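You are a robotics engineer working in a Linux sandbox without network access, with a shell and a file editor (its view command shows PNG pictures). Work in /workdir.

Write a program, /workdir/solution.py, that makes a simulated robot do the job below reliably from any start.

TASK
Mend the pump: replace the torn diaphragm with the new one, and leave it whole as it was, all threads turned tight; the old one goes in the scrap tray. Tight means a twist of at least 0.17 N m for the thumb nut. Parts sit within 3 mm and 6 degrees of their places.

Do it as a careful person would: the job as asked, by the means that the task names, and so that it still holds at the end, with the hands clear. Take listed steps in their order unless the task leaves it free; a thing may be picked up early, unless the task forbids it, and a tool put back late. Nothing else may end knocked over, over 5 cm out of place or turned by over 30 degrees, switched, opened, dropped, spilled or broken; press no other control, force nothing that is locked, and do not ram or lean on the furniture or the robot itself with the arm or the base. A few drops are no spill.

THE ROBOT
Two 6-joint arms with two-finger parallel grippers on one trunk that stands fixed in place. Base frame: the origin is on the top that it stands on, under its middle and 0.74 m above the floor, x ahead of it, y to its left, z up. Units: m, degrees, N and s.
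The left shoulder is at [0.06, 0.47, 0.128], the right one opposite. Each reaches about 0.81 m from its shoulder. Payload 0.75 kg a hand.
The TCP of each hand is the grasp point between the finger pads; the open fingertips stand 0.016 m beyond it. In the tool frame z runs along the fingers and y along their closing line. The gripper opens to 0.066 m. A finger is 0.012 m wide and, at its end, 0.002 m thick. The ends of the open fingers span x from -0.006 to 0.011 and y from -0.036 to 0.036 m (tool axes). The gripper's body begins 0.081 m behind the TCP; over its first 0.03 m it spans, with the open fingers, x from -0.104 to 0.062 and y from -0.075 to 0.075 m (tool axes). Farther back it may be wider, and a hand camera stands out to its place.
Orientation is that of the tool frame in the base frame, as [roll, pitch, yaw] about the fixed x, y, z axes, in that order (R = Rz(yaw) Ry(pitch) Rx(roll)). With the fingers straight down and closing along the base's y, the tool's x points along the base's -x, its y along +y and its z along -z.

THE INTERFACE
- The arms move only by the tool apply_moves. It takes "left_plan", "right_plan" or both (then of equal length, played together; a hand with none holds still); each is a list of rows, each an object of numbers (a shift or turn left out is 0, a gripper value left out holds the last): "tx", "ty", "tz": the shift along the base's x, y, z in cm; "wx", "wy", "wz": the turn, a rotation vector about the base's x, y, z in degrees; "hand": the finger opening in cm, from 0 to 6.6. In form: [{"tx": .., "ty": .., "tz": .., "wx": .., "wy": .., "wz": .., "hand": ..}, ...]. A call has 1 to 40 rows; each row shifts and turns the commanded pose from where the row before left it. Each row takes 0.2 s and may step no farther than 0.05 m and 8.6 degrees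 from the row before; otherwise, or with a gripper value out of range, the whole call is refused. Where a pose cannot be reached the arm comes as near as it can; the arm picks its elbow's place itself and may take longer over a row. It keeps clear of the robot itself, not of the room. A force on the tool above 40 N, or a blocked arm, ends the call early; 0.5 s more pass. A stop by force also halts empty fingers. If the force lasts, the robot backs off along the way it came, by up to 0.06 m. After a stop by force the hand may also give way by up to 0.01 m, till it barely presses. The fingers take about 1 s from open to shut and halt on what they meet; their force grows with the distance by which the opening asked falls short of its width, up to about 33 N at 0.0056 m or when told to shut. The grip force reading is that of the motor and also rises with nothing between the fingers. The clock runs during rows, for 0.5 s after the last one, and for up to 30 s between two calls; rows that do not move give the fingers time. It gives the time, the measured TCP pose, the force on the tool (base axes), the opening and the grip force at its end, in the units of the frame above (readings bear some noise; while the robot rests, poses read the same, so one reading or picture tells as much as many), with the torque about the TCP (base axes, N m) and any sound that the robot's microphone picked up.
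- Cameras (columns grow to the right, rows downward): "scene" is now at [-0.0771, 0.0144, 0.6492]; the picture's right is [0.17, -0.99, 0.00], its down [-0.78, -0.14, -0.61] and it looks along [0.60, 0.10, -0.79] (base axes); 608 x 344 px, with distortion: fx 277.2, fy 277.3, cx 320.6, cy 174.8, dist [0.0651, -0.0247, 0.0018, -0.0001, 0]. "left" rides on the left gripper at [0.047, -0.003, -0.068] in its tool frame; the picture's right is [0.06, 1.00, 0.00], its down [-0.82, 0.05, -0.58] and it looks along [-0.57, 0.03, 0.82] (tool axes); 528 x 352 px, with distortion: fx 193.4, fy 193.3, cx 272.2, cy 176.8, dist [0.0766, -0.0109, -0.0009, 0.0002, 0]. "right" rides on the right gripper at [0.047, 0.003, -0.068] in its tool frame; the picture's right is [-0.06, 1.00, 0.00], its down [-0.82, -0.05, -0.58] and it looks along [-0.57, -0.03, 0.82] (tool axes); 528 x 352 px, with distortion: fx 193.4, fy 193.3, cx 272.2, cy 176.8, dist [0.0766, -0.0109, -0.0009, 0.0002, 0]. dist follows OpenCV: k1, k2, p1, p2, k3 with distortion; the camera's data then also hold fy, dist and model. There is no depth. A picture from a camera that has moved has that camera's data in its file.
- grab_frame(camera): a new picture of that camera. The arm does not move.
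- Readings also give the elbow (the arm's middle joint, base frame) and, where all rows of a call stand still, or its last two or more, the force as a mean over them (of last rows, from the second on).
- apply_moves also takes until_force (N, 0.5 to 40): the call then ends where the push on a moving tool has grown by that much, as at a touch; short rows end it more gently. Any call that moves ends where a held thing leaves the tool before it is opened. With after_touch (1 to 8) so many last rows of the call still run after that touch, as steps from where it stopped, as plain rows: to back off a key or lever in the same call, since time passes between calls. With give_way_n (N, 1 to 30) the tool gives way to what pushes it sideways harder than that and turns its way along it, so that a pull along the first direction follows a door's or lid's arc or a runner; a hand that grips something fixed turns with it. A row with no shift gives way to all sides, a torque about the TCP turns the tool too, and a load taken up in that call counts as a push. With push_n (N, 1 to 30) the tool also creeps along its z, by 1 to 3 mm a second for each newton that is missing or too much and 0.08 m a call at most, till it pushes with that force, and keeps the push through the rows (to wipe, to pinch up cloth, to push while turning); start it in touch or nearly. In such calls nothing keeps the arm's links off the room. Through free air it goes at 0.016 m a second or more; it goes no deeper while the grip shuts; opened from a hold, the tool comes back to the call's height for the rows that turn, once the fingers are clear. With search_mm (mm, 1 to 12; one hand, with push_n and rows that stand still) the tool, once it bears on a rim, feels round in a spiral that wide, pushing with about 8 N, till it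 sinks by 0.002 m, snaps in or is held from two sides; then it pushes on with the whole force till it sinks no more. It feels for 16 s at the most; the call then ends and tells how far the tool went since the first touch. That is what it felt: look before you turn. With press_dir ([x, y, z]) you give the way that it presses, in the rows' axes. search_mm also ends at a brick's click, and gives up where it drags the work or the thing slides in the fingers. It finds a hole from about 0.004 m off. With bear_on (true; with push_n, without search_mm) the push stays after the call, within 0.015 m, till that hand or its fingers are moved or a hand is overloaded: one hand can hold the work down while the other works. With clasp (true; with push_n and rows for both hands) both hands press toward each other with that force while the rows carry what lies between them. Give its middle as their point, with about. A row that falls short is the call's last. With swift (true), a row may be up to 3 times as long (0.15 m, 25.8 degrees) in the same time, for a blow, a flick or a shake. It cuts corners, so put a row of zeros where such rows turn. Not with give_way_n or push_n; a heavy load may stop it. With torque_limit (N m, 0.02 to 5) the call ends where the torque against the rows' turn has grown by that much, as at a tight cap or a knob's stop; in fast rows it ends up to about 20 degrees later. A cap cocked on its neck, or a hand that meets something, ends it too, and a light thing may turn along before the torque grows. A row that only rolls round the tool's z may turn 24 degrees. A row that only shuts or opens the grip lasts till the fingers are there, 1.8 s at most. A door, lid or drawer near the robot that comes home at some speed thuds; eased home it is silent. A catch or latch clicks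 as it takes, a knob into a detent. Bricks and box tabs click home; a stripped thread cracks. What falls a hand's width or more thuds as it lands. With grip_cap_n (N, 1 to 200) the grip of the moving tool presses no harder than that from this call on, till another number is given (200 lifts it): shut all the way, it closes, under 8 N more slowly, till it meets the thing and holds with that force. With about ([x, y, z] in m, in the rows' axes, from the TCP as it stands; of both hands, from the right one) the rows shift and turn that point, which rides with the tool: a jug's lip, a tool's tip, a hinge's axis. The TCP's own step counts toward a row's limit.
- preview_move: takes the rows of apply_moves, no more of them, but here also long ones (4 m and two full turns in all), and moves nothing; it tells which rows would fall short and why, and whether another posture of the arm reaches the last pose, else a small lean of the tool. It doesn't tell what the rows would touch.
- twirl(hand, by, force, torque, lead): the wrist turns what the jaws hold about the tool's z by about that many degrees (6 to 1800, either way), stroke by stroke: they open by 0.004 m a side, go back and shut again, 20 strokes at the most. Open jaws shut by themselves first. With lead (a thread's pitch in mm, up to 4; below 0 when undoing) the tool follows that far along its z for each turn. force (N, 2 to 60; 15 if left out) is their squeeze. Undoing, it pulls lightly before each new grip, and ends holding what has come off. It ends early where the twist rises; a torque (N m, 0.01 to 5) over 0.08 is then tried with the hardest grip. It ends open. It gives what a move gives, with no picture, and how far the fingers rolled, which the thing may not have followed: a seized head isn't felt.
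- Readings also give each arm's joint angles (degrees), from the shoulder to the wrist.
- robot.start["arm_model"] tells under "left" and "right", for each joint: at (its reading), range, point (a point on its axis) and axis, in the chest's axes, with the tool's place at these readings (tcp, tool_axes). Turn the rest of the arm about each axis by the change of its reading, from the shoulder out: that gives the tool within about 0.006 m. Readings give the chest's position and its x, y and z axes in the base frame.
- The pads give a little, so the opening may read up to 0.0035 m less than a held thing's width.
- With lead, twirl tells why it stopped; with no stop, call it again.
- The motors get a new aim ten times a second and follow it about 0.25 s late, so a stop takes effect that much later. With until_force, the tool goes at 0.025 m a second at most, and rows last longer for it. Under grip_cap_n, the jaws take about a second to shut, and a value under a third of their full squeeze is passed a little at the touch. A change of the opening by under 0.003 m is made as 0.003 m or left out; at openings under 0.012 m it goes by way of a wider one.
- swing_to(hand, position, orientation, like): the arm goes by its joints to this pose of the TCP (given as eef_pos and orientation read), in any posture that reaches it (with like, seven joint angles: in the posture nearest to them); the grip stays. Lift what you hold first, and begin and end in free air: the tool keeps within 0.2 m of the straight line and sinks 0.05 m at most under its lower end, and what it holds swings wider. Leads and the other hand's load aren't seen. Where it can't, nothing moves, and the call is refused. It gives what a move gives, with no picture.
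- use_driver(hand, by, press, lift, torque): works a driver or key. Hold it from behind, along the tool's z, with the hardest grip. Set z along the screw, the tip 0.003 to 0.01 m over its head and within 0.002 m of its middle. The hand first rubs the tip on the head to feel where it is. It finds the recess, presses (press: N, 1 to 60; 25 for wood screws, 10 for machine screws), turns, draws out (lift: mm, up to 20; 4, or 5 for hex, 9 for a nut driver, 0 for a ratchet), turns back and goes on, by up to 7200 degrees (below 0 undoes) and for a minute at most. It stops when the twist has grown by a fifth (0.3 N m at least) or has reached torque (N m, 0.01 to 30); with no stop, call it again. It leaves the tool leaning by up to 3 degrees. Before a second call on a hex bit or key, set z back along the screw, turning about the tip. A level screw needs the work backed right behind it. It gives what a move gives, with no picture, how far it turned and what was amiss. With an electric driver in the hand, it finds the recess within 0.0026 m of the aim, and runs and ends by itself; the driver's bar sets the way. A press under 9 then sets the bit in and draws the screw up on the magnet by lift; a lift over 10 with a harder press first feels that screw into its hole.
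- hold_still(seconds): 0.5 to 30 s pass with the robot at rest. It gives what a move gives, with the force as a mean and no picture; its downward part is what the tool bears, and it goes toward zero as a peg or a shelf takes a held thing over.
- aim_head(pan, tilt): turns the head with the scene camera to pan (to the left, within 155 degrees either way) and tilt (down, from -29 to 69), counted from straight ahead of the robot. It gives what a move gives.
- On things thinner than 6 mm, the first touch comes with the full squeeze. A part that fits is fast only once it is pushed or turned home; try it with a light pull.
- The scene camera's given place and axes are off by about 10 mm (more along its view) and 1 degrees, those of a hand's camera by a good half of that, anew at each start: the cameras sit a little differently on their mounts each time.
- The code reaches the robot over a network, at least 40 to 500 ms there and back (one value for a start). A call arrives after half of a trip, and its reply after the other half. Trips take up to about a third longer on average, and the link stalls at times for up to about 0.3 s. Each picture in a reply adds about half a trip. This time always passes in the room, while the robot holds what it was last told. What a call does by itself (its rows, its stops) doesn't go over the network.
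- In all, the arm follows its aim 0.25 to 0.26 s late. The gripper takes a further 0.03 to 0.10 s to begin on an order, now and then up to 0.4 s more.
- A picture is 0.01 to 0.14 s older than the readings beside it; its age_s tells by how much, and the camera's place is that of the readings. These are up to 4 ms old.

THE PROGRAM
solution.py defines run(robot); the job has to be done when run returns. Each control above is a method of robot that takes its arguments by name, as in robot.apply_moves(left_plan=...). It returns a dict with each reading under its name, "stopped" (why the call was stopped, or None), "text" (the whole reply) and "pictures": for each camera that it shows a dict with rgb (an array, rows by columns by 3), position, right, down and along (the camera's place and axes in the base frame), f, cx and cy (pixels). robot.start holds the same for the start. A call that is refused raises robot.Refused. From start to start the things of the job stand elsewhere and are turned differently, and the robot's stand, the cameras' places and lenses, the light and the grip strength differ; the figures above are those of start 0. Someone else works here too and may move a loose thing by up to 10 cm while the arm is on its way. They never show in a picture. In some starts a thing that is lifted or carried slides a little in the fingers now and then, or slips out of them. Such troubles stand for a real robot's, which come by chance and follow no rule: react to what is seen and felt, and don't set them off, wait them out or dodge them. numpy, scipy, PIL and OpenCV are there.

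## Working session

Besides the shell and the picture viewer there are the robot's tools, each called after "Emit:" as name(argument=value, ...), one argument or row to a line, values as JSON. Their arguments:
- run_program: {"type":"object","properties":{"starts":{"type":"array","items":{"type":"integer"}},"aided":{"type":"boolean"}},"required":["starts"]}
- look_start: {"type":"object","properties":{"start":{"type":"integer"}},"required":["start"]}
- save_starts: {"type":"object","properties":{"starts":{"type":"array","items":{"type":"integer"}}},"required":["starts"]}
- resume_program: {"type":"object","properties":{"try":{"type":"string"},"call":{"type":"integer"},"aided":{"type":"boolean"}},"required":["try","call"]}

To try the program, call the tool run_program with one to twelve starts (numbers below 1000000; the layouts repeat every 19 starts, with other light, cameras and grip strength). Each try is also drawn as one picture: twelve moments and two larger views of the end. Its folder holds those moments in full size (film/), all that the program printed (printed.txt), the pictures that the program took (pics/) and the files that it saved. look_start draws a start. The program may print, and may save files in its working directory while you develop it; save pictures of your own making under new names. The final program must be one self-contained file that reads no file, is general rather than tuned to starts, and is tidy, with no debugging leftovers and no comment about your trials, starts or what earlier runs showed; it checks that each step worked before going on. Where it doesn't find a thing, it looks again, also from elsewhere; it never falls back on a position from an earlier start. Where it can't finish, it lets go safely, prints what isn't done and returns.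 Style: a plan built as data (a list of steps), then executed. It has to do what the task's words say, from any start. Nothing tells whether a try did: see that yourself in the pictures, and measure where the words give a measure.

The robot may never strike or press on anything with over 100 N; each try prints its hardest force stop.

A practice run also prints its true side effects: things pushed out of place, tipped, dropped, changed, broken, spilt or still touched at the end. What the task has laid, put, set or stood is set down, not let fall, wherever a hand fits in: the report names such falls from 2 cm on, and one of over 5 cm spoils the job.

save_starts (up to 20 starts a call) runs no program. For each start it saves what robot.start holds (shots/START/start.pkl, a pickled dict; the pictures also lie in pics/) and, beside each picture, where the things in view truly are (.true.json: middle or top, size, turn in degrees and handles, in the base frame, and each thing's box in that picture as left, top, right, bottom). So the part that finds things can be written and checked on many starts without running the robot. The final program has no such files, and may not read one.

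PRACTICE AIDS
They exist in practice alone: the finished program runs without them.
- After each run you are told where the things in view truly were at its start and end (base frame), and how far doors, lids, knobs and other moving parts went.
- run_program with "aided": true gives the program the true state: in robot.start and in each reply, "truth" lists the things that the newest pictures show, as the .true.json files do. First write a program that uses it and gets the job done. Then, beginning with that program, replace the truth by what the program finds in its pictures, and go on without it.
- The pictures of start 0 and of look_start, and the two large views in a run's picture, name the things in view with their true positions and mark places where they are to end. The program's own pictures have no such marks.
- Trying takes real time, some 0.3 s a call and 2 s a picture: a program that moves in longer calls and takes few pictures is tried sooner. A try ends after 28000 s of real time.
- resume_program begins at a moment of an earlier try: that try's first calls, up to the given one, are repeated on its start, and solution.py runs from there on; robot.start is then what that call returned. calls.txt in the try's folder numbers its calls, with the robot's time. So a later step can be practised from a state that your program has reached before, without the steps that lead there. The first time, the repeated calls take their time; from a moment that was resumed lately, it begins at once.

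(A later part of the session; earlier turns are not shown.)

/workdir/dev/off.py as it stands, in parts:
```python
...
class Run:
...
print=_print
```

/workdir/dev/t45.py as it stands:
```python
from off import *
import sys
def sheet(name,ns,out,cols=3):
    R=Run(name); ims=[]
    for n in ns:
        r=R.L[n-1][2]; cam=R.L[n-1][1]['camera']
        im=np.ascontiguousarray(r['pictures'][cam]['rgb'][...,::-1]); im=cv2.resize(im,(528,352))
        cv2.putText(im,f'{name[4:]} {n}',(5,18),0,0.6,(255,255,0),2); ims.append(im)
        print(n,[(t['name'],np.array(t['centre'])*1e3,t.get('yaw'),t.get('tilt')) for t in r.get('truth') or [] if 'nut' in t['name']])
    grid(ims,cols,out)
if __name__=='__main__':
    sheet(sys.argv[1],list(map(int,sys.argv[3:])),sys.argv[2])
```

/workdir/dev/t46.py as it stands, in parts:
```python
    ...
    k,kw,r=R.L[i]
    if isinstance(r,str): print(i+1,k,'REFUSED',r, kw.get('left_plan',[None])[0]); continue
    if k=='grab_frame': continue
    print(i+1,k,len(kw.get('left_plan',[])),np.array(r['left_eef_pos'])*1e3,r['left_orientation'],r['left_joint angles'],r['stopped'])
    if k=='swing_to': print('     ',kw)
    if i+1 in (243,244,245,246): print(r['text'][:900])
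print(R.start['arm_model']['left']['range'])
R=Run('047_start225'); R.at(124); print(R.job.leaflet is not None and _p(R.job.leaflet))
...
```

```bash
cd /workdir && for r in 225 231; do echo == $r; cat runs/047_start$r/printed.txt | head -40 | cut -c1-250; done;  awk '$1>=200 && $1<=232' runs/047_start231/trace.txt | cut -c1-220
```

```text
== 225
[120] take the first nut off: the first nut slipped out of the fingers
[132] take the first nut off: no hand can get at the first nut
[137] take the first nut off: no hand can get at the first nut
[144] take the first nut off: the first nut is not where it was
[151] take the first nut off: no hand can get at the first nut
[156] take the first nut off: the first nut is not where it was
[176] take the first nut off: the first nut does not lie as it did
[183] take the first nut off: the first nut does not lie as it did
[190] take the first nut off: the first nut does not lie as it did
[193] Not done: take the first nut off; take the second nut off; part the head from the torn diaphragm; lay the head aside; put the torn diaphragm in the scrap tray; fit the new diaphragm; put the head back; put the first nut on and run it down; put 
calls 193 real 287 s {'aim_head': 11, 'grab_frame': 33, 'swing_to': 2, 'apply_moves': 223} cpu 18
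== 231
[212] take the second nut off: the second nut slipped out of the fingers
[228] take the second nut off: the second nut is not where it was
[245] take the second nut off: the left arm fell short
[247] take the second nut off: row 1 steps farther than a row can; nothing moved
[249] take the second nut off: row 1 steps farther than a row can; nothing moved
[251] take the second nut off: row 1 steps farther than a row can; nothing moved
[253] take the second nut off: row 1 steps farther than a row can; nothing moved
[255] take the second nut off: row 1 steps farther than a row can; nothing moved
[257] take the second nut off: row 1 steps farther than a row can; nothing moved
[259] set down what is held: row 1 steps farther than a row can; nothing moved
[261] set down what is held: row 1 steps farther than a row can; nothing moved
[263] set down what is held: row 1 steps farther than a row can; nothing moved
[265] set down what is held: row 1 steps farther than a row can; nothing moved
[267] set down what is held: row 1 steps farther than a row can; nothing moved
[268] set down what is held: it found no way there; nothing moved
[269] set down what is held: it found no way there; nothing moved
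[270] set down what is held: it found no way there; nothing moved
[271] set down what is held: it found no way there; nothing moved
[272] take the hands clear: it found no way there; nothing moved
[273] take the hands clear: it found no way there; nothing moved
[274] take the hands clear: it found no way there; nothing moved
[275] take the hands clear: it found no way there; nothing moved
[276] take the hands clear: it found no way there; nothing moved
[277] take the hands clear: it found no way there; nothing moved
[278] take the hands clear: it found no way there; nothing moved
[279] take the hands clear: it found no way there; nothing moved
[280] take the hands clear: it found no way there; nothing moved
[280] Not done: take the second nut off; part the head from the torn diaphragm; lay the head aside; put the torn diaphragm in the scrap tray; fit the new diaphragm; put the head back; put the first nut on and run it down; put the second nut on and ru
calls 280 real 373 s {'aim_head': 11, 'grab_frame': 29, 'swing_to': 29, 'apply_moves': 291} cpu 11
 200     roll 139 Mz -0.04 F[-0.5  2.2  1.8] gap 0.0231 True
 208     settle [ 0.8 -0.2 -0.5 -0.3  0.1  0.2]
 208 > shut_on left second nut
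 210     roll 139 Mz 0.0 F[-0.1 -1.2  0.7] gap 0.0223 True
 212    STOPPED apply_moves stopped in row 7 (left hand): the held thing left the tool; the commanded pose is now the measured one
 212 !! take the second nut off: the second nut slipped out of the fingers
 212 > recover
 215 > find second nut [137.1  19.1 167.5] y-120.1 l0.4
 215     route left [array([128.,  79., 250.])]
 217       fit#15 q0.87 [-0.   0.4 -0.1  0.   0.   0. ]
 217       fit#16 q0.52 [-0.   0.4  5.5 -0.3 -0.1 -0. ]
 217     seated second nut False None
 217       search 0.73 [143.1 -85.9   0. ] y0.0 l0.0 0.70 [164.1 -79.9   0. ] y0.0 l0.0
 217       search 0.32 [153.9 -43.9  12. ] y0.0 l0.0 0.10 [ 98.4 -34.9  12. ] y0.0 l0.0
 217       search 0.68 [156.9 -43.9  36. ] y0.0 l0.0 0.37 [134.4 -43.9  36. ] y0.0 l0.0
 217       search 1.01 [141.9 -10.9  98. ] y0.0 l0.0 0.10 [89.4 56.6 98. ] y0.0 l0.0
 217       search 1.01 [138.9  13.1 138. ] y0.0 l0.0 0.10 [225.9 127.1 138. ] y0.0 l0.0
 217       search 1.01 [140.4  -3.4 110. ] y0.0 l0.0 0.10 [ 90.9  61.1 110. ] y0.0 l0.0
 217       search 1.01 [141.9  -4.9 108.7] y0.0 l0.0 0.10 [ 92.4  58.1 108.7] y0.0 l0.0
 217       lie 1 [138.9   9.9 155. ] y180.0 l180.0
 217       fit#17 q0.56 [ 0.9  4.1 -4.2  1.1  0.8  0. ]
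 217     track second nut None None
 217       lie 1 [154.3 -80.3   0. ] y0.0 l0.0
 217       fit#18 q0.63 [-7.8 -2.9  0.2 -1.  -0.2 -0.1]
 217     track second nut [147.6 -82.9   0.2] y0.0 l0.3 [0.0]
 217 > take_up second nut left
 217 > sight left second nut
 217     route left [array([192., -52., 140.]), array([192., -52., 110.])]
 220       search 0.10 [146.1  -7.9   0. ] y0.0 l0.0 0.10 [188.1  34.1   0. ] y0.0 l0.0
 220       search 0.10 [153.9  -9.4  12. ] y0.0 l0.0 0.10 [191.4  28.1  12. ] y0.0 l0.0
 220       search 0.10 [165.9 -13.9  36. ] y0.0 l0.0 0.10 [198.9  19.1  36. ] y0.0 l0.0
 220       search 0.09 [161.4  17.6  98. ] y0.0 l0.0 0.09 [216.9  -9.4  98. ] y0.0 l0.0
 220       search 0.07 [216.9 -24.4 138. ] y0.0 l0.0 0.05 [194.4 -40.9 138. ] y0.0 l0.0
 220       search 0.09 [204.9 -21.4 110. ] y0.0 l0.0 0.09 [176.4   8.6 110. ] y0.0 l0.0
 220       search 0.09 [204.9 -19.9 108.7] y0.0 l0.0 0.09 [174.9   8.6 108.7] y0.0 l0.0
 220     route left [array([ 67., -34., 170.])]
 222       search 0.10 [179.1  52.1   0. ] y0.0 l0.0 0.10 [120.6 -30.4   0. ] y0.0 l0.0
 222       search 0.10 [171.9  49.1  12. ] y0.0 l0.0 0.10 [141.9 107.6  12. ] y0.0 l0.0
 222       search 0.10 [156.9  40.1  36. ] y0.0 l0.0 0.10 [128.4  92.6  36. ] y0.0 l0.0
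 222       search 0.10 [ 81.9 -19.9  98. ] y0.0 l0.0 0.10 [54.9  7.1 98. ] y0.0 l0.0
 222       search 0.10 [ 60.9 -16.9 138. ] y0.0 l0.0 0.10 [ 48.9   1.1 138. ] y0.0 l0.0
 222       search 0.10 [ 75.9 -18.4 110. ] y0.0 l0.0 0.10 [ 54.9   4.1 110. ] y0.0 l0.0
 222       search 0.10 [ 75.9 -18.4 108.7] y0.0 l0.0 0.10 [ 54.9   4.1 108.7] y0.0 l0.0
 222 > sight right second nut
 222     route left [array([ 67., -33., 210.]), array([296., 468., 335.])]
 224     route right [array([ 148., -138.,  110.])]
 226       search 0.23 [120.6 -33.4   0. ] y0.0 l0.0 0.10 [72.6 31.1  0. ] y0.0 l0.0
 226       search 0.19 [122.4 -43.9  12. ] y0.0 l0.0 0.10 [78.9 13.1 12. ] y0.0 l0.0
 226       search 0.14 [185.4 136.1  36. ] y0.0 l0.0 0.10 [ 87.9 -24.4  36. ] y0.0 l0.0
 226       search 0.47 [171.9 -12.4  98. ] y0.0 l0.0 0.10 [87.9 49.1 98. ] y0.0 l0.0
 226       search 0.04 [ 45.9 -43.9 138. ] y0.0 l0.0 0.04 [ 68.4 -43.9 138. ] y0.0 l0.0
 226       search 0.29 [167.4 -43.9 110. ] y0.0 l0.0 0.10 [ 99.9   5.6 110. ] y0.0 l0.0
 226       search 0.30 [167.4 -39.4 108.7] y0.0 l0.0 0.10 [ 98.4  10.1 108.7] y0.0 l0.0
 226     route right [array([ 58., -83., 170.])]
 228       search 0.10 [119.1 -22.9   0. ] y0.0 l0.0 0.10 [141.6  -1.9   0. ] y0.0 l0.0
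 228       search 0.10 [113.4 -25.9  12. ] y0.0 l0.0 0.10 [113.4  92.6  12. ] y0.0 l0.0
 228       search 0.10 [102.9 -28.9  36. ] y0.0 l0.0 0.10 [81.9 52.1 36. ] y0.0 l0.0
 228       search 0.10 [ 68.4 -43.9  98. ] y0.0 l0.0 0.10 [182.4 -31.9  98. ] y0.0 l0.0
 228       search 0.10 [128.4 -43.9 138. ] y0.0 l0.0 0.10 [113.4 -24.4 138. ] y0.0 l0.0
 228       search 0.10 [ 60.9 -43.9 110. ] y0.0 l0.0 0.10 [165.9 -34.9 110. ] y0.0 l0.0
 228       search 0.10 [ 60.9 -43.9 108.7] y0.0 l0.0 0.10 [167.4 -34.9 108.7] y0.0 l0.0
 228 !! take the second nut off: the second nut is not where it was
 228 > recover
 229 > find second nut [147.6 -82.9   0.2] y0.0 l0.3
 229 > sight right second nut
 229     route right [array([ 148., -138.,  110.])]
 231       search 0.25 [120.6 -34.9   0. ] y0.0 l0.0 0.10 [74.1 29.6  0. ] y0.0 l0.0
 231       search 0.21 [120.9 -42.4  12. ] y0.0 l0.0 0.10 [78.9 13.1 12. ] y0.0 l0.0
 231       search 0.10 [ 87.9 -24.4  36. ] y0.0 l0.0 0.10 [179.4  -7.9  36. ] y0.0 l0.0
 231       search 0.49 [173.4  -7.9  98. ] y0.0 l0.0 0.10 [90.9 49.1 98. ] y0.0 l0.0
 231       search 0.04 [ 45.9 -43.9 138. ] y0.0 l0.0 0.04 [ 68.4 -43.9 138. ] y0.0 l0.0
 231       search 0.31 [168.9 -39.4 110. ] y0.0 l0.0 0.10 [ 99.9   5.6 110. ] y0.0 l0.0
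 231       search 0.32 [170.4 -34.9 108.7] y0.0 l0.0 0.10 [ 99.9  11.6 108.7] y0.0 l0.0
 231     route right [array([ 58., -83., 170.])]
```

```bash
cd /workdir/dev && python t45.py 047_start231 a.png 217 220 222 226 | cut -c1-200; python t45.py 047_start416 b.png 120 122 125 142 2>&1| cut -c1-200; grep -n "fit#\|track\|!!\|> find\|> sight" ../runs/047_start225/trace.txt | awk '$2>=120' | cut -c1-200 | head -70
```

```text
217 [('thumb nut', array([205., 249.,   9.]), 133.0, 0), ('thumb nut', array([132.,  17., 152.]), -119.0, 25)]
220 [('thumb nut', array([205., 249.,   9.]), 133.0, 0), ('thumb nut', array([132.,  17., 152.]), -119.0, 25)]
222 [('thumb nut', array([205., 249.,   9.]), 133.0, 0), ('thumb nut', array([132.,  17., 152.]), -119.0, 25)]
226 [('thumb nut', array([205., 249.,   9.]), 133.0, 0), ('thumb nut', array([132.,  17., 152.]), -119.0, 25)]
120 [('thumb nut', array([ 364., -190.,   11.]), 106.0, 90), ('thumb nut', array([379., -93., 146.]), -90.0, 0)]
122 [('thumb nut', array([ 364., -190.,   11.]), 106.0, 90), ('thumb nut', array([379., -93., 146.]), -90.0, 0)]
125 [('thumb nut', array([ 364., -190.,   11.]), 106.0, 90), ('thumb nut', array([379., -93., 146.]), -90.0, 0)]
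142 [('thumb nut', array([ 364., -190.,   11.]), 106.0, 90), ('thumb nut', array([379., -93., 146.]), -90.0, 0)]
87: 120 !! take the first nut off: the first nut slipped out of the fingers
89: 122 > find first nut [ 119.9 -100.3  235.7] y-136.2 l4.7
91: 124       fit#12 q0.91 [ 0.1 -0.4 -0.1 -0.  -0.   0. ]
92: 124       fit#13 q0.18 [ 0.3 -0.1  2.3  0.1  0.1  0. ]
102: 124       fit#14 q0.86 [ 1.4 -2.   1.1 -1.2 -0.2 -0. ]
103: 124     track first nut [ -16.9 -105.2   11.8] y61.0 l89.8 [0.0]
105: 124 > sight right first nut
115: 126       fit#15 q0.30 [ 0.3  0.4 -2.2  3.8  0.4 -0. ]
116: 126     track first nut None None
126: 129       fit#16 q0.82 [ 0.6 -0.   2.   7.9  1.1  0. ]
127: 129     track first nut [ -15.7 -104.9   12.1] y-111.1 l90.6 [0.0]
128: 129 > sight left first nut
139: 132       fit#17 q0.42 [ 3.1  0.5 -4.6  0.5 -1.   0.1]
140: 132     track first nut None None
142: 132       fit#18 q0.69 [ 0.  -0.8  3.  -0.6  6.3  0. ]
143: 132     track first nut [ 69.8 -35.7  23.6] y-179.3 l94.1 [0.0]
144: 132 !! take the first nut off: no hand can get at the first nut
147: 133 > sight right first nut
158: 137       fit#19 q0.52 [-3.4 -0.6 -4.3  2.2  0.4 -1.2]
159: 137     track first nut None None
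161: 137       fit#20 q0.63 [ 0.  -1.1  1.1 -1.2  0.7 -0. ]
162: 137     track first nut [ -30.3 -126.1   12.1] y135.9 l90.4 [0.0]
163: 137 > sight left first nut
164: 137 !! take the first nut off: no hand can get at the first nut
167: 138 > sight right first nut
177: 141       fit#21 q0.47 [ 0.3 -1.  -0.1 -0.3 -0.1  0.2]
178: 141     track first nut None None
180: 141       fit#22 q0.53 [ 0.3  2.5 -1.9  3.7 -1.3 -0. ]
181: 141     track first nut None None
190: 144 > sight left first nut
191: 144 !! take the first nut off: the first nut is not where it was
193: 145 > find first nut [ -30.3 -126.1   12.1] y135.9 l90.4
194: 145 > sight right first nut
204: 148       fit#23 q0.73 [ 1.2  5.4 -0.6 -3.1 18.5  1.7]
205: 148     track first nut [ -51.5 -201.7    3. ] y151.8 l61.9 [0.0]
207: 148 > sight right first nut
217: 151       fit#24 q0.77 [ 2.4  2.7  0.6 -0.1 -1.2 -0. ]
218: 151     track first nut [ -77.1 -225.     0.2] y0.0 l0.6 [0.0]
219: 151 !! take the first nut off: no hand can get at the first nut
222: 152 > sight right first nut
232: 154       fit#25 q0.45 [ 1.  16.9  8.   8.  -0.5  0.1]
233: 154     track first nut None None
235: 154       fit#26 q0.52 [-7.1 -1.8 -0.2  0.2 -0.5  0.1]
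236: 154     track first nut None None
246: 156       fit#27 q0.55 [ -0.3  -0.4   3.1 -15.3   2.5  -0. ]
247: 156     track first nut None None
248: 156 !! take the first nut off: the first nut is not where it was
250: 157 > find first nut [ -77.1 -225.     0.2] y0.0 l0.6
251: 157 > sight right first nut
261: 159       fit#28 q0.43 [ 0.3  8.4 -7.4  6.7 -0.7 -0. ]
262: 159     track first nut None None
264: 159       fit#29 q0.59 [-4.8 -2.8 -0.3  0.3 -0.4  0. ]
265: 159     track first nut None None
275: 161       fit#30 q0.51 [  1.4  -1.3  -1.9 -15.1   3.2  -0.1]
276: 161     track first nut None None
278: 161       fit#31 q0.50 [ -0.6  -0.6   2.7 -14.    2.5   0. ]
279: 161     track first nut None None
290: 168 > sight right first nut
300: 170       fit#32 q0.70 [ 1.1  1.  -2.9 -0.9  1.9  0.5]
301: 170     track first nut [364.3 -58.4   2.4] y-59.3 l46.7 [0.78]
303: 170 > sight right first nut
313: 172       fit#33 q0.72 [ 1.3  1.4 -3.5 -3.3  1.   1.8]
314: 172     track first nut [367.  -56.8   2. ] y-72.9 l46.0 [0.85]
324: 176       fit#34 q0.58 [-0.3 -0.7  3.9  0.  -1.6 -0. ]
325: 176     track first nut None None
326: 176 !! take the first nut off: the first nut does not lie as it did
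329: 178 > sight right first nut
339: 180       fit#35 q0.73 [ 1.1  0.9 -1.1  0.2 -0.8 -0.1]
340: 180     track first nut [364.5 -59.3   3.5] y-60.1 l44.6 [0.79]
350: 183       fit#36 q0.57 [-0.2  0.   1.4 -0.2 -0.8  0.1]
```

View /workdir/pics/a.png

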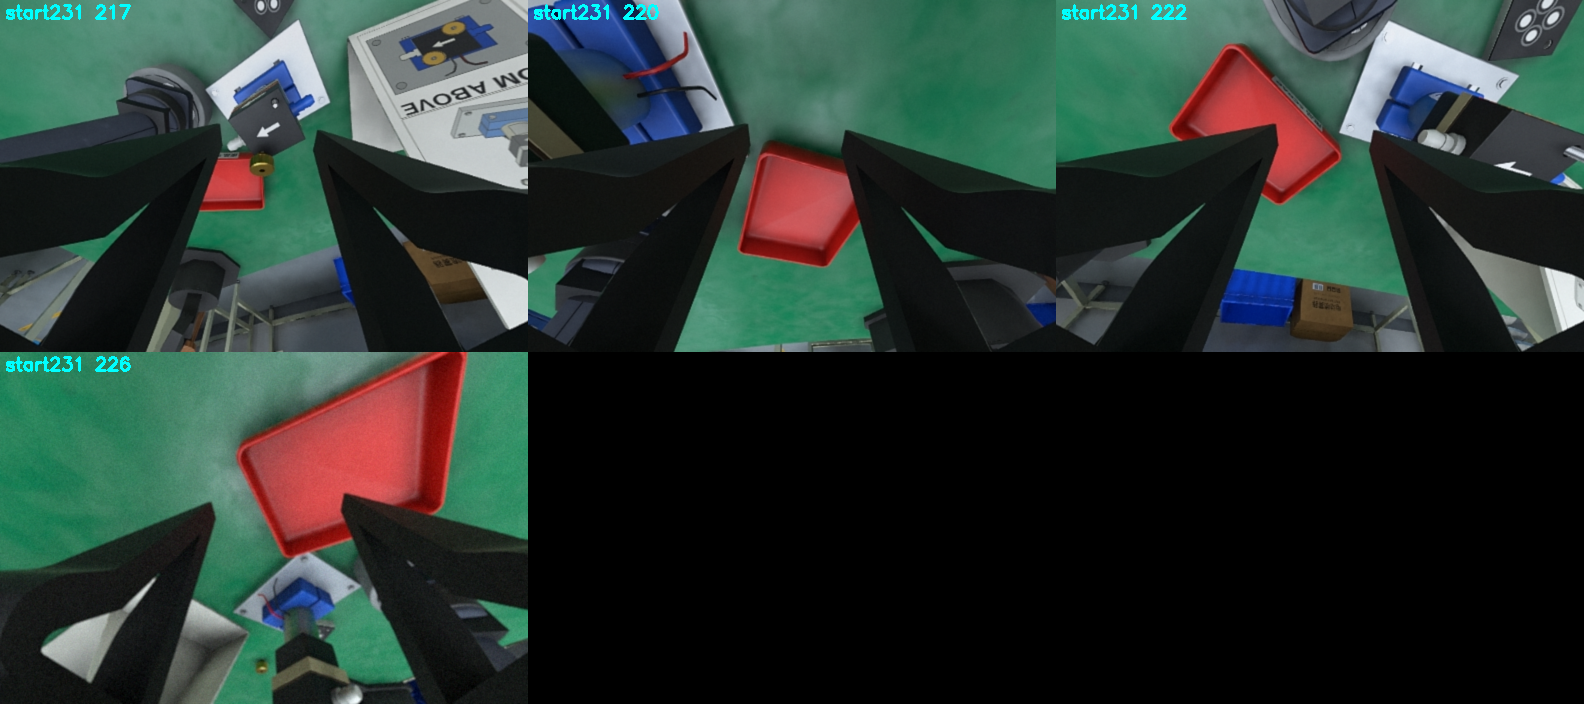

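```bash
cd /workdir/dev && python t45.py 047_start225 b.png 124 129 132 170 172 176 180 183 190 | cut -c1-200
```

```text
124 [('thumb nut', array([358., -57.,  11.]), -19.0, 90), ('thumb nut', array([ 71., -57., 146.]), 90.0, 0)]
129 [('thumb nut', array([358., -57.,  11.]), -19.0, 90), ('thumb nut', array([ 71., -57., 146.]), 90.0, 0)]
132 [('thumb nut', array([358., -57.,  11.]), -19.0, 90), ('thumb nut', array([ 71., -57., 146.]), 90.0, 0)]
170 [('thumb nut', array([358., -57.,  11.]), -19.0, 90), ('thumb nut', array([ 71., -57., 146.]), 90.0, 0)]
172 [('thumb nut', array([358., -57.,  11.]), -19.0, 90), ('thumb nut', array([ 71., -57., 146.]), 90.0, 0)]
176 [('thumb nut', array([358., -57.,  11.]), -19.0, 90), ('thumb nut', array([ 71., -57., 146.]), 90.0, 0)]
180 [('thumb nut', array([358., -57.,  11.]), -19.0, 90), ('thumb nut', array([ 71., -57., 146.]), 90.0, 0)]
183 [('thumb nut', array([358., -57.,  11.]), -19.0, 90), ('thumb nut', array([ 71., -57., 146.]), 90.0, 0)]
190 [('thumb nut', array([358., -57.,  11.]), -19.0, 90), ('thumb nut', array([ 71., -57., 146.]), 90.0, 0)]
```

View /workdir/pics/b.png

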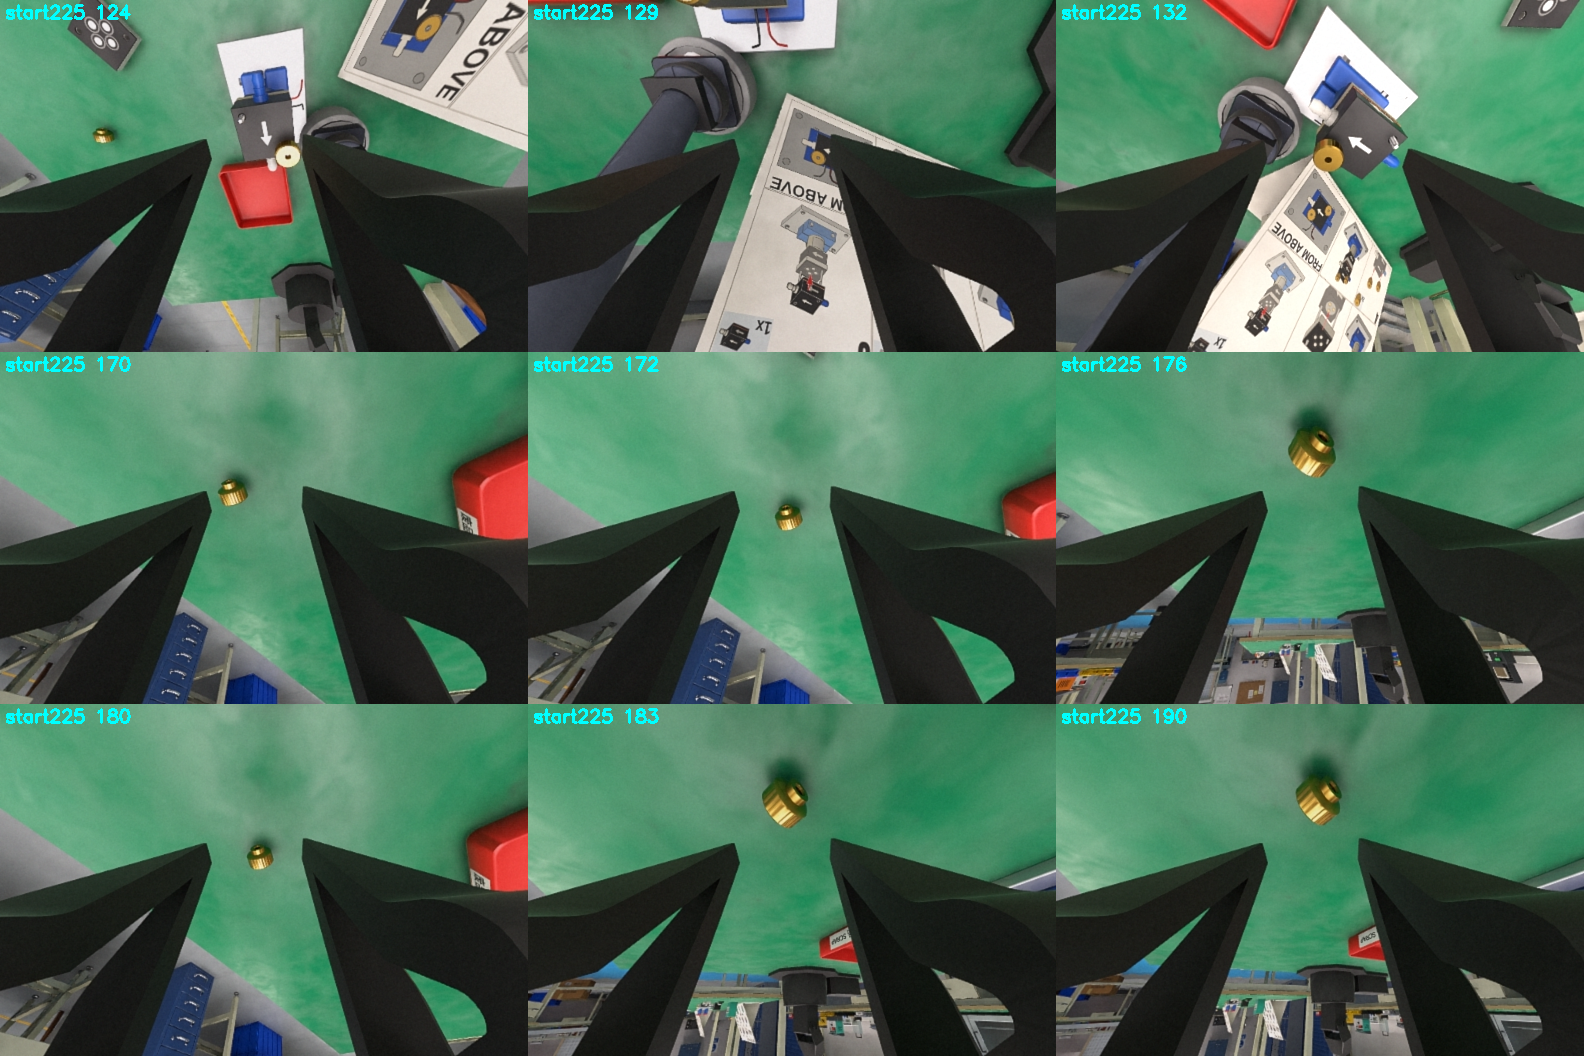

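```bash
cd /workdir/dev && awk '$1>=232 && $1<=247' ../runs/047_start231/trace.txt | grep -v search | cut -c1-220; python - <<'P'
from off import *
R=Run('047_start231')
for n in range(241,248):
    name,kw,r=R.L[n-1]
    if isinstance(r,str): print(n,name,r); continue
    print(n,name,len(kw.get('left_plan',[])),r.get('left_joint angles'),r.get('left_eef_pos'),r.get('stopped'))
    if name=='apply_moves': print('   ',r['text'][:600].replace('\n',' | '))
print(R.start['arm_model']['left']['range'])
P
```

```text
 233     route right [array([168., -83., 170.])]
 235     route right [array([ 300., -470.,  335.])]
 238 > sight left second nut
 238     route left [array([-99., 416., 109.])]
 240       lie 1 [-184.2  394.3    0. ] y0.0 l0.0
 240       fit#19 q0.57 [ 3.7  3.5 -0.2  0.3 -0.1 -0. ]
 240     track second nut None None
 240       lie 1 [-151.5  425.9    4.4] y150.0 l45.0
 240       fit#20 q0.63 [-1.  -0.7 -2.6 10.5 11.9 -5.9]
 240     track second nut [-148.5  425.3    3.6] y143.7 l54.9 [0.0]
 240 > take_up second nut left
 240 > sight left second nut
 240     route left [array([-90., 429., 109.])]
 242       lie 1 [-209.3  374.7    0. ] y0.0 l0.0
 242       fit#21 q0.52 [ 2.6  1.5 -0.3  0.5 -0.4 -0. ]
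 242     track second nut None None
 242       lie 1 [-151.8  432.6    4.4] y150.0 l45.0
 242       fit#22 q0.41 [-0.8  3.8 -1.1  4.6  4.2 -2.6]
 242     track second nut None None
 242       lie 1 [-20.9 558.7   4.4] y120.0 l45.0
 242       fit#23 q0.35 [-2.1  0.6 -2.3  1.3 -0.3 -0.7]
 242     track second nut None None
 242     route left [array([-144.,  517.,  169.])]
 245 !! take the second nut off: the left arm fell short
 245 > recover
 247 !! take the second nut off: row 1 steps farther than a row can; nothing moved
 247 > recover
241 apply_moves 9 [162.5, -34.0, 0.0, 143.6, 0.7, 71.5, -31.5] [-0.0943, 0.4239, 0.1097] None
    time_s: 454.1 | left_eef_pos: [-0.0943, 0.4239, 0.1097] | left_orientation: [-178.9, -0.5, -13.7] | left_force: [-2.9, 0.4, 1.1] | left_torque: [-0.02, 0.02, 0.02] | left_finger_gap: 0.0421 | left_gripper_force: 0.1 | left_joint angles: [162.5, -34.0, 0.0, 143.6, 0.7, 71.5, -31.5] | left_elbow: [0.1731, 0.5061, 0.4099] | left hand out of reach, approached as far as the arm can: row 6 (row 6: the arm would meet the robot's body; short by 0.002 m and 5.0 degrees) | right_eef_pos: [0.2976, -0.47, 0.3393] | right_orientation: [179.8, 1.1, -179.9] | right_force: [1.9, -0.4, 0.3] | right_torque: [-0.01, -0.07, 0.03] | right_fi
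242 grab_frame 0 None None None
243 apply_moves 40 [162.5, -34.0, 0.0, 143.6, 0.7, 71.5, -31.5] [-0.0939, 0.424, 0.1094] None
    time_s: 455.6 | left_eef_pos: [-0.0939, 0.424, 0.1094] | left_orientation: [-178.9, -0.5, -13.7] | left_force: [-2.7, -1.0, 0.8] | left_torque: [0.03, -0.02, 0.03] | left_finger_gap: 0.0421 | left_gripper_force: 0.0 | left_joint angles: [162.5, -34.0, 0.0, 143.6, 0.7, 71.5, -31.5] | left_elbow: [0.1731, 0.5061, 0.4099] | left hand out of reach, approached as far as the arm can: row 1 (row 1: the arm would meet the robot's body; short by 0.005 m and 1.0 degrees) | right_eef_pos: [0.2976, -0.47, 0.3395] | right_orientation: [179.8, 1.1, -179.9] | right_force: [1.8, -0.2, 0.0] | right_torque: [-0.01, -0.05, -0.02] | right_f
244 apply_moves 40 [162.4, -34.0, 0.0, 143.7, 0.7, 71.5, -31.5] [-0.0936, 0.4241, 0.1094] None
    time_s: 456.3 | left_eef_pos: [-0.0936, 0.4241, 0.1094] | left_orientation: [-178.8, -0.5, -13.7] | left_force: [-3.3, -0.9, -0.4] | left_torque: [-0.05, 0.0, 0.01] | left_finger_gap: 0.0421 | left_gripper_force: 0.0 | left_joint angles: [162.4, -34.0, 0.0, 143.7, 0.7, 71.5, -31.5] | left_elbow: [0.1731, 0.5061, 0.4099] | left hand out of reach, approached as far as the arm can: row 1 (row 1: the arm would meet the robot's body; short by 0.014 m and 6.0 degrees) | right_eef_pos: [0.2975, -0.47, 0.3395] | right_orientation: [179.8, 1.2, -179.9] | right_force: [1.1, -0.2, -0.2] | right_torque: [-0.03, -0.03, -0.01] | right
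245 apply_moves 1 [162.4, -34.0, 0.0, 143.7, 0.7, 71.5, -31.5] [-0.0935, 0.4242, 0.1093] None
    time_s: 457.1 | left_eef_pos: [-0.0935, 0.4242, 0.1093] | left_orientation: [-178.8, -0.5, -13.7] | left_force: [-1.8, -0.1, -1.1] | left_mean force: [-2.72, -0.45, 0.33] | left_torque: [-0.04, 0.0, -0.03] | left_finger_gap: 0.0421 | left_gripper_force: 0.1 | left_joint angles: [162.4, -34.0, 0.0, 143.7, 0.7, 71.5, -31.5] | left_elbow: [0.1731, 0.5061, 0.4099] | right_eef_pos: [0.2975, -0.47, 0.3396] | right_orientation: [179.8, 1.2, -179.9] | right_force: [0.6, 0.4, -0.2] | right_mean force: [0.95, 0.55, -0.1] | right_torque: [0.0, -0.06, 0.02] | right_finger_gap: 0.066 | right_gripper_force: 0.1 | right_joint angles: [-0.2, 
246 swing_to 0 [-2.7, -31.4, 0.0, 136.6, 0.6, 76.1, 41.9] [0.2393, 0.4763, 0.1364] None
247 apply_moves row 1 steps farther than a row can; nothing moved
[[-175.0, 175.0], [-104.0, 70.0], [0.0, 0.0], [2.0, 178.0], [-175.0, 175.0], [-105.0, 126.0], [-175.0, 175.0]]
```

```bash
cd /workdir/dev && ls ../runs | tr '\n' ' ' | cut -c1-6000; echo; grep -l "lie [0-9]" ../runs/*/trace.txt | while read f; do echo $f $(grep -c " lie [0-9]" $f) $(ls $(dirname $f)/snaps.pkl 2>/dev/null | wc -l); done; nproc; free -g | head -2; du -sh ../runs
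```

```text
002_start3 003_start3 004_start0 005_start0 005_start12 005_start16 006_start11 006_start12 006_start15 006_start16 006_start18 007_start0 008_start0 009_start0 010_start0 011_start0 012_start0 013_start0 014_start0 015_start0 016_start0 017_start0 018_start0 019_start0 020_start0 021_start0 022_start0 023_start7 024_start7 025_start0 025_start1 025_start10 025_start11 025_start12 025_start2 025_start3 025_start5 025_start6 025_start7 025_start8 025_start9 026_start13 026_start14 026_start15 026_start16 026_start17 026_start18 026_start23 027_start0 028_start0 029_start1 029_start7 030_start0 030_start1 030_start13 030_start17 030_start23 030_start3 031_start0 031_start11 031_start14 031_start16 031_start17 031_start18 031_start2 031_start23 031_start3 031_start5 031_start7 031_start8 032_start100 032_start101 032_start102 032_start103 032_start104 032_start105 032_start106 032_start107 032_start108 032_start109 032_start110 032_start111 033_start100 034_start100 035_start100 036_start100 037_start104 038_start104 039_start112 039_start113 039_start114 039_start115 039_start116 039_start117 039_start118 039_start119 039_start120 039_start121 039_start122 039_start123 040_start112 040_start118 040_start124 040_start125 040_start126 040_start127 040_start128 040_start129 040_start130 040_start131 040_start132 040_start133 041_start118 041_start128 041_start134 041_start135 041_start136 041_start138 041_start139 041_start140 041_start141 041_start142 041_start143 042_start200 042_start201 042_start202 042_start203 042_start204 042_start205 042_start206 042_start207 042_start208 042_start209 042_start210 042_start211 043_start212 043_start214 043_start215 043_start216 043_start217 043_start218 043_start219 043_start220 043_start221 043_start222 043_start223 044_start224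 044_start225 044_start226 044_start227 044_start228 044_start229 044_start231 044_start232 044_start251 044_start289 044_start308 045_start400 045_start401 045_start402 045_start403 045_start404 045_start405 045_start406 045_start407 045_start408 045_start409 045_start410 045_start411 046_start404 046_start407 047_start141 047_start217 047_start225 047_start231 047_start404 047_start412 047_start413 047_start414 047_start415 047_start416 047_start417 047_start418 

../runs/030_start0/trace.txt 8 1
../runs/031_start8/trace.txt 5 1
../runs/032_start107/trace.txt 4 1
../runs/032_start111/trace.txt 8 1
../runs/039_start112/trace.txt 16 1
../runs/039_start123/trace.txt 4 1
../runs/040_start128/trace.txt 32 1
../runs/041_start128/trace.txt 4 1
../runs/041_start135/trace.txt 4 1
../runs/043_start217/trace.txt 4 1
../runs/043_start220/trace.txt 4 1
../runs/044_start225/trace.txt 4 1
../runs/047_start225/trace.txt 25 1
../runs/047_start231/trace.txt 7 1
../runs/047_start414/trace.txt 14 1
../runs/047_start416/trace.txt 41 1
2
               total        used        free      shared  buff/cache   available
Mem:               3           0           3           0           0           3
9.1G	../runs
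```

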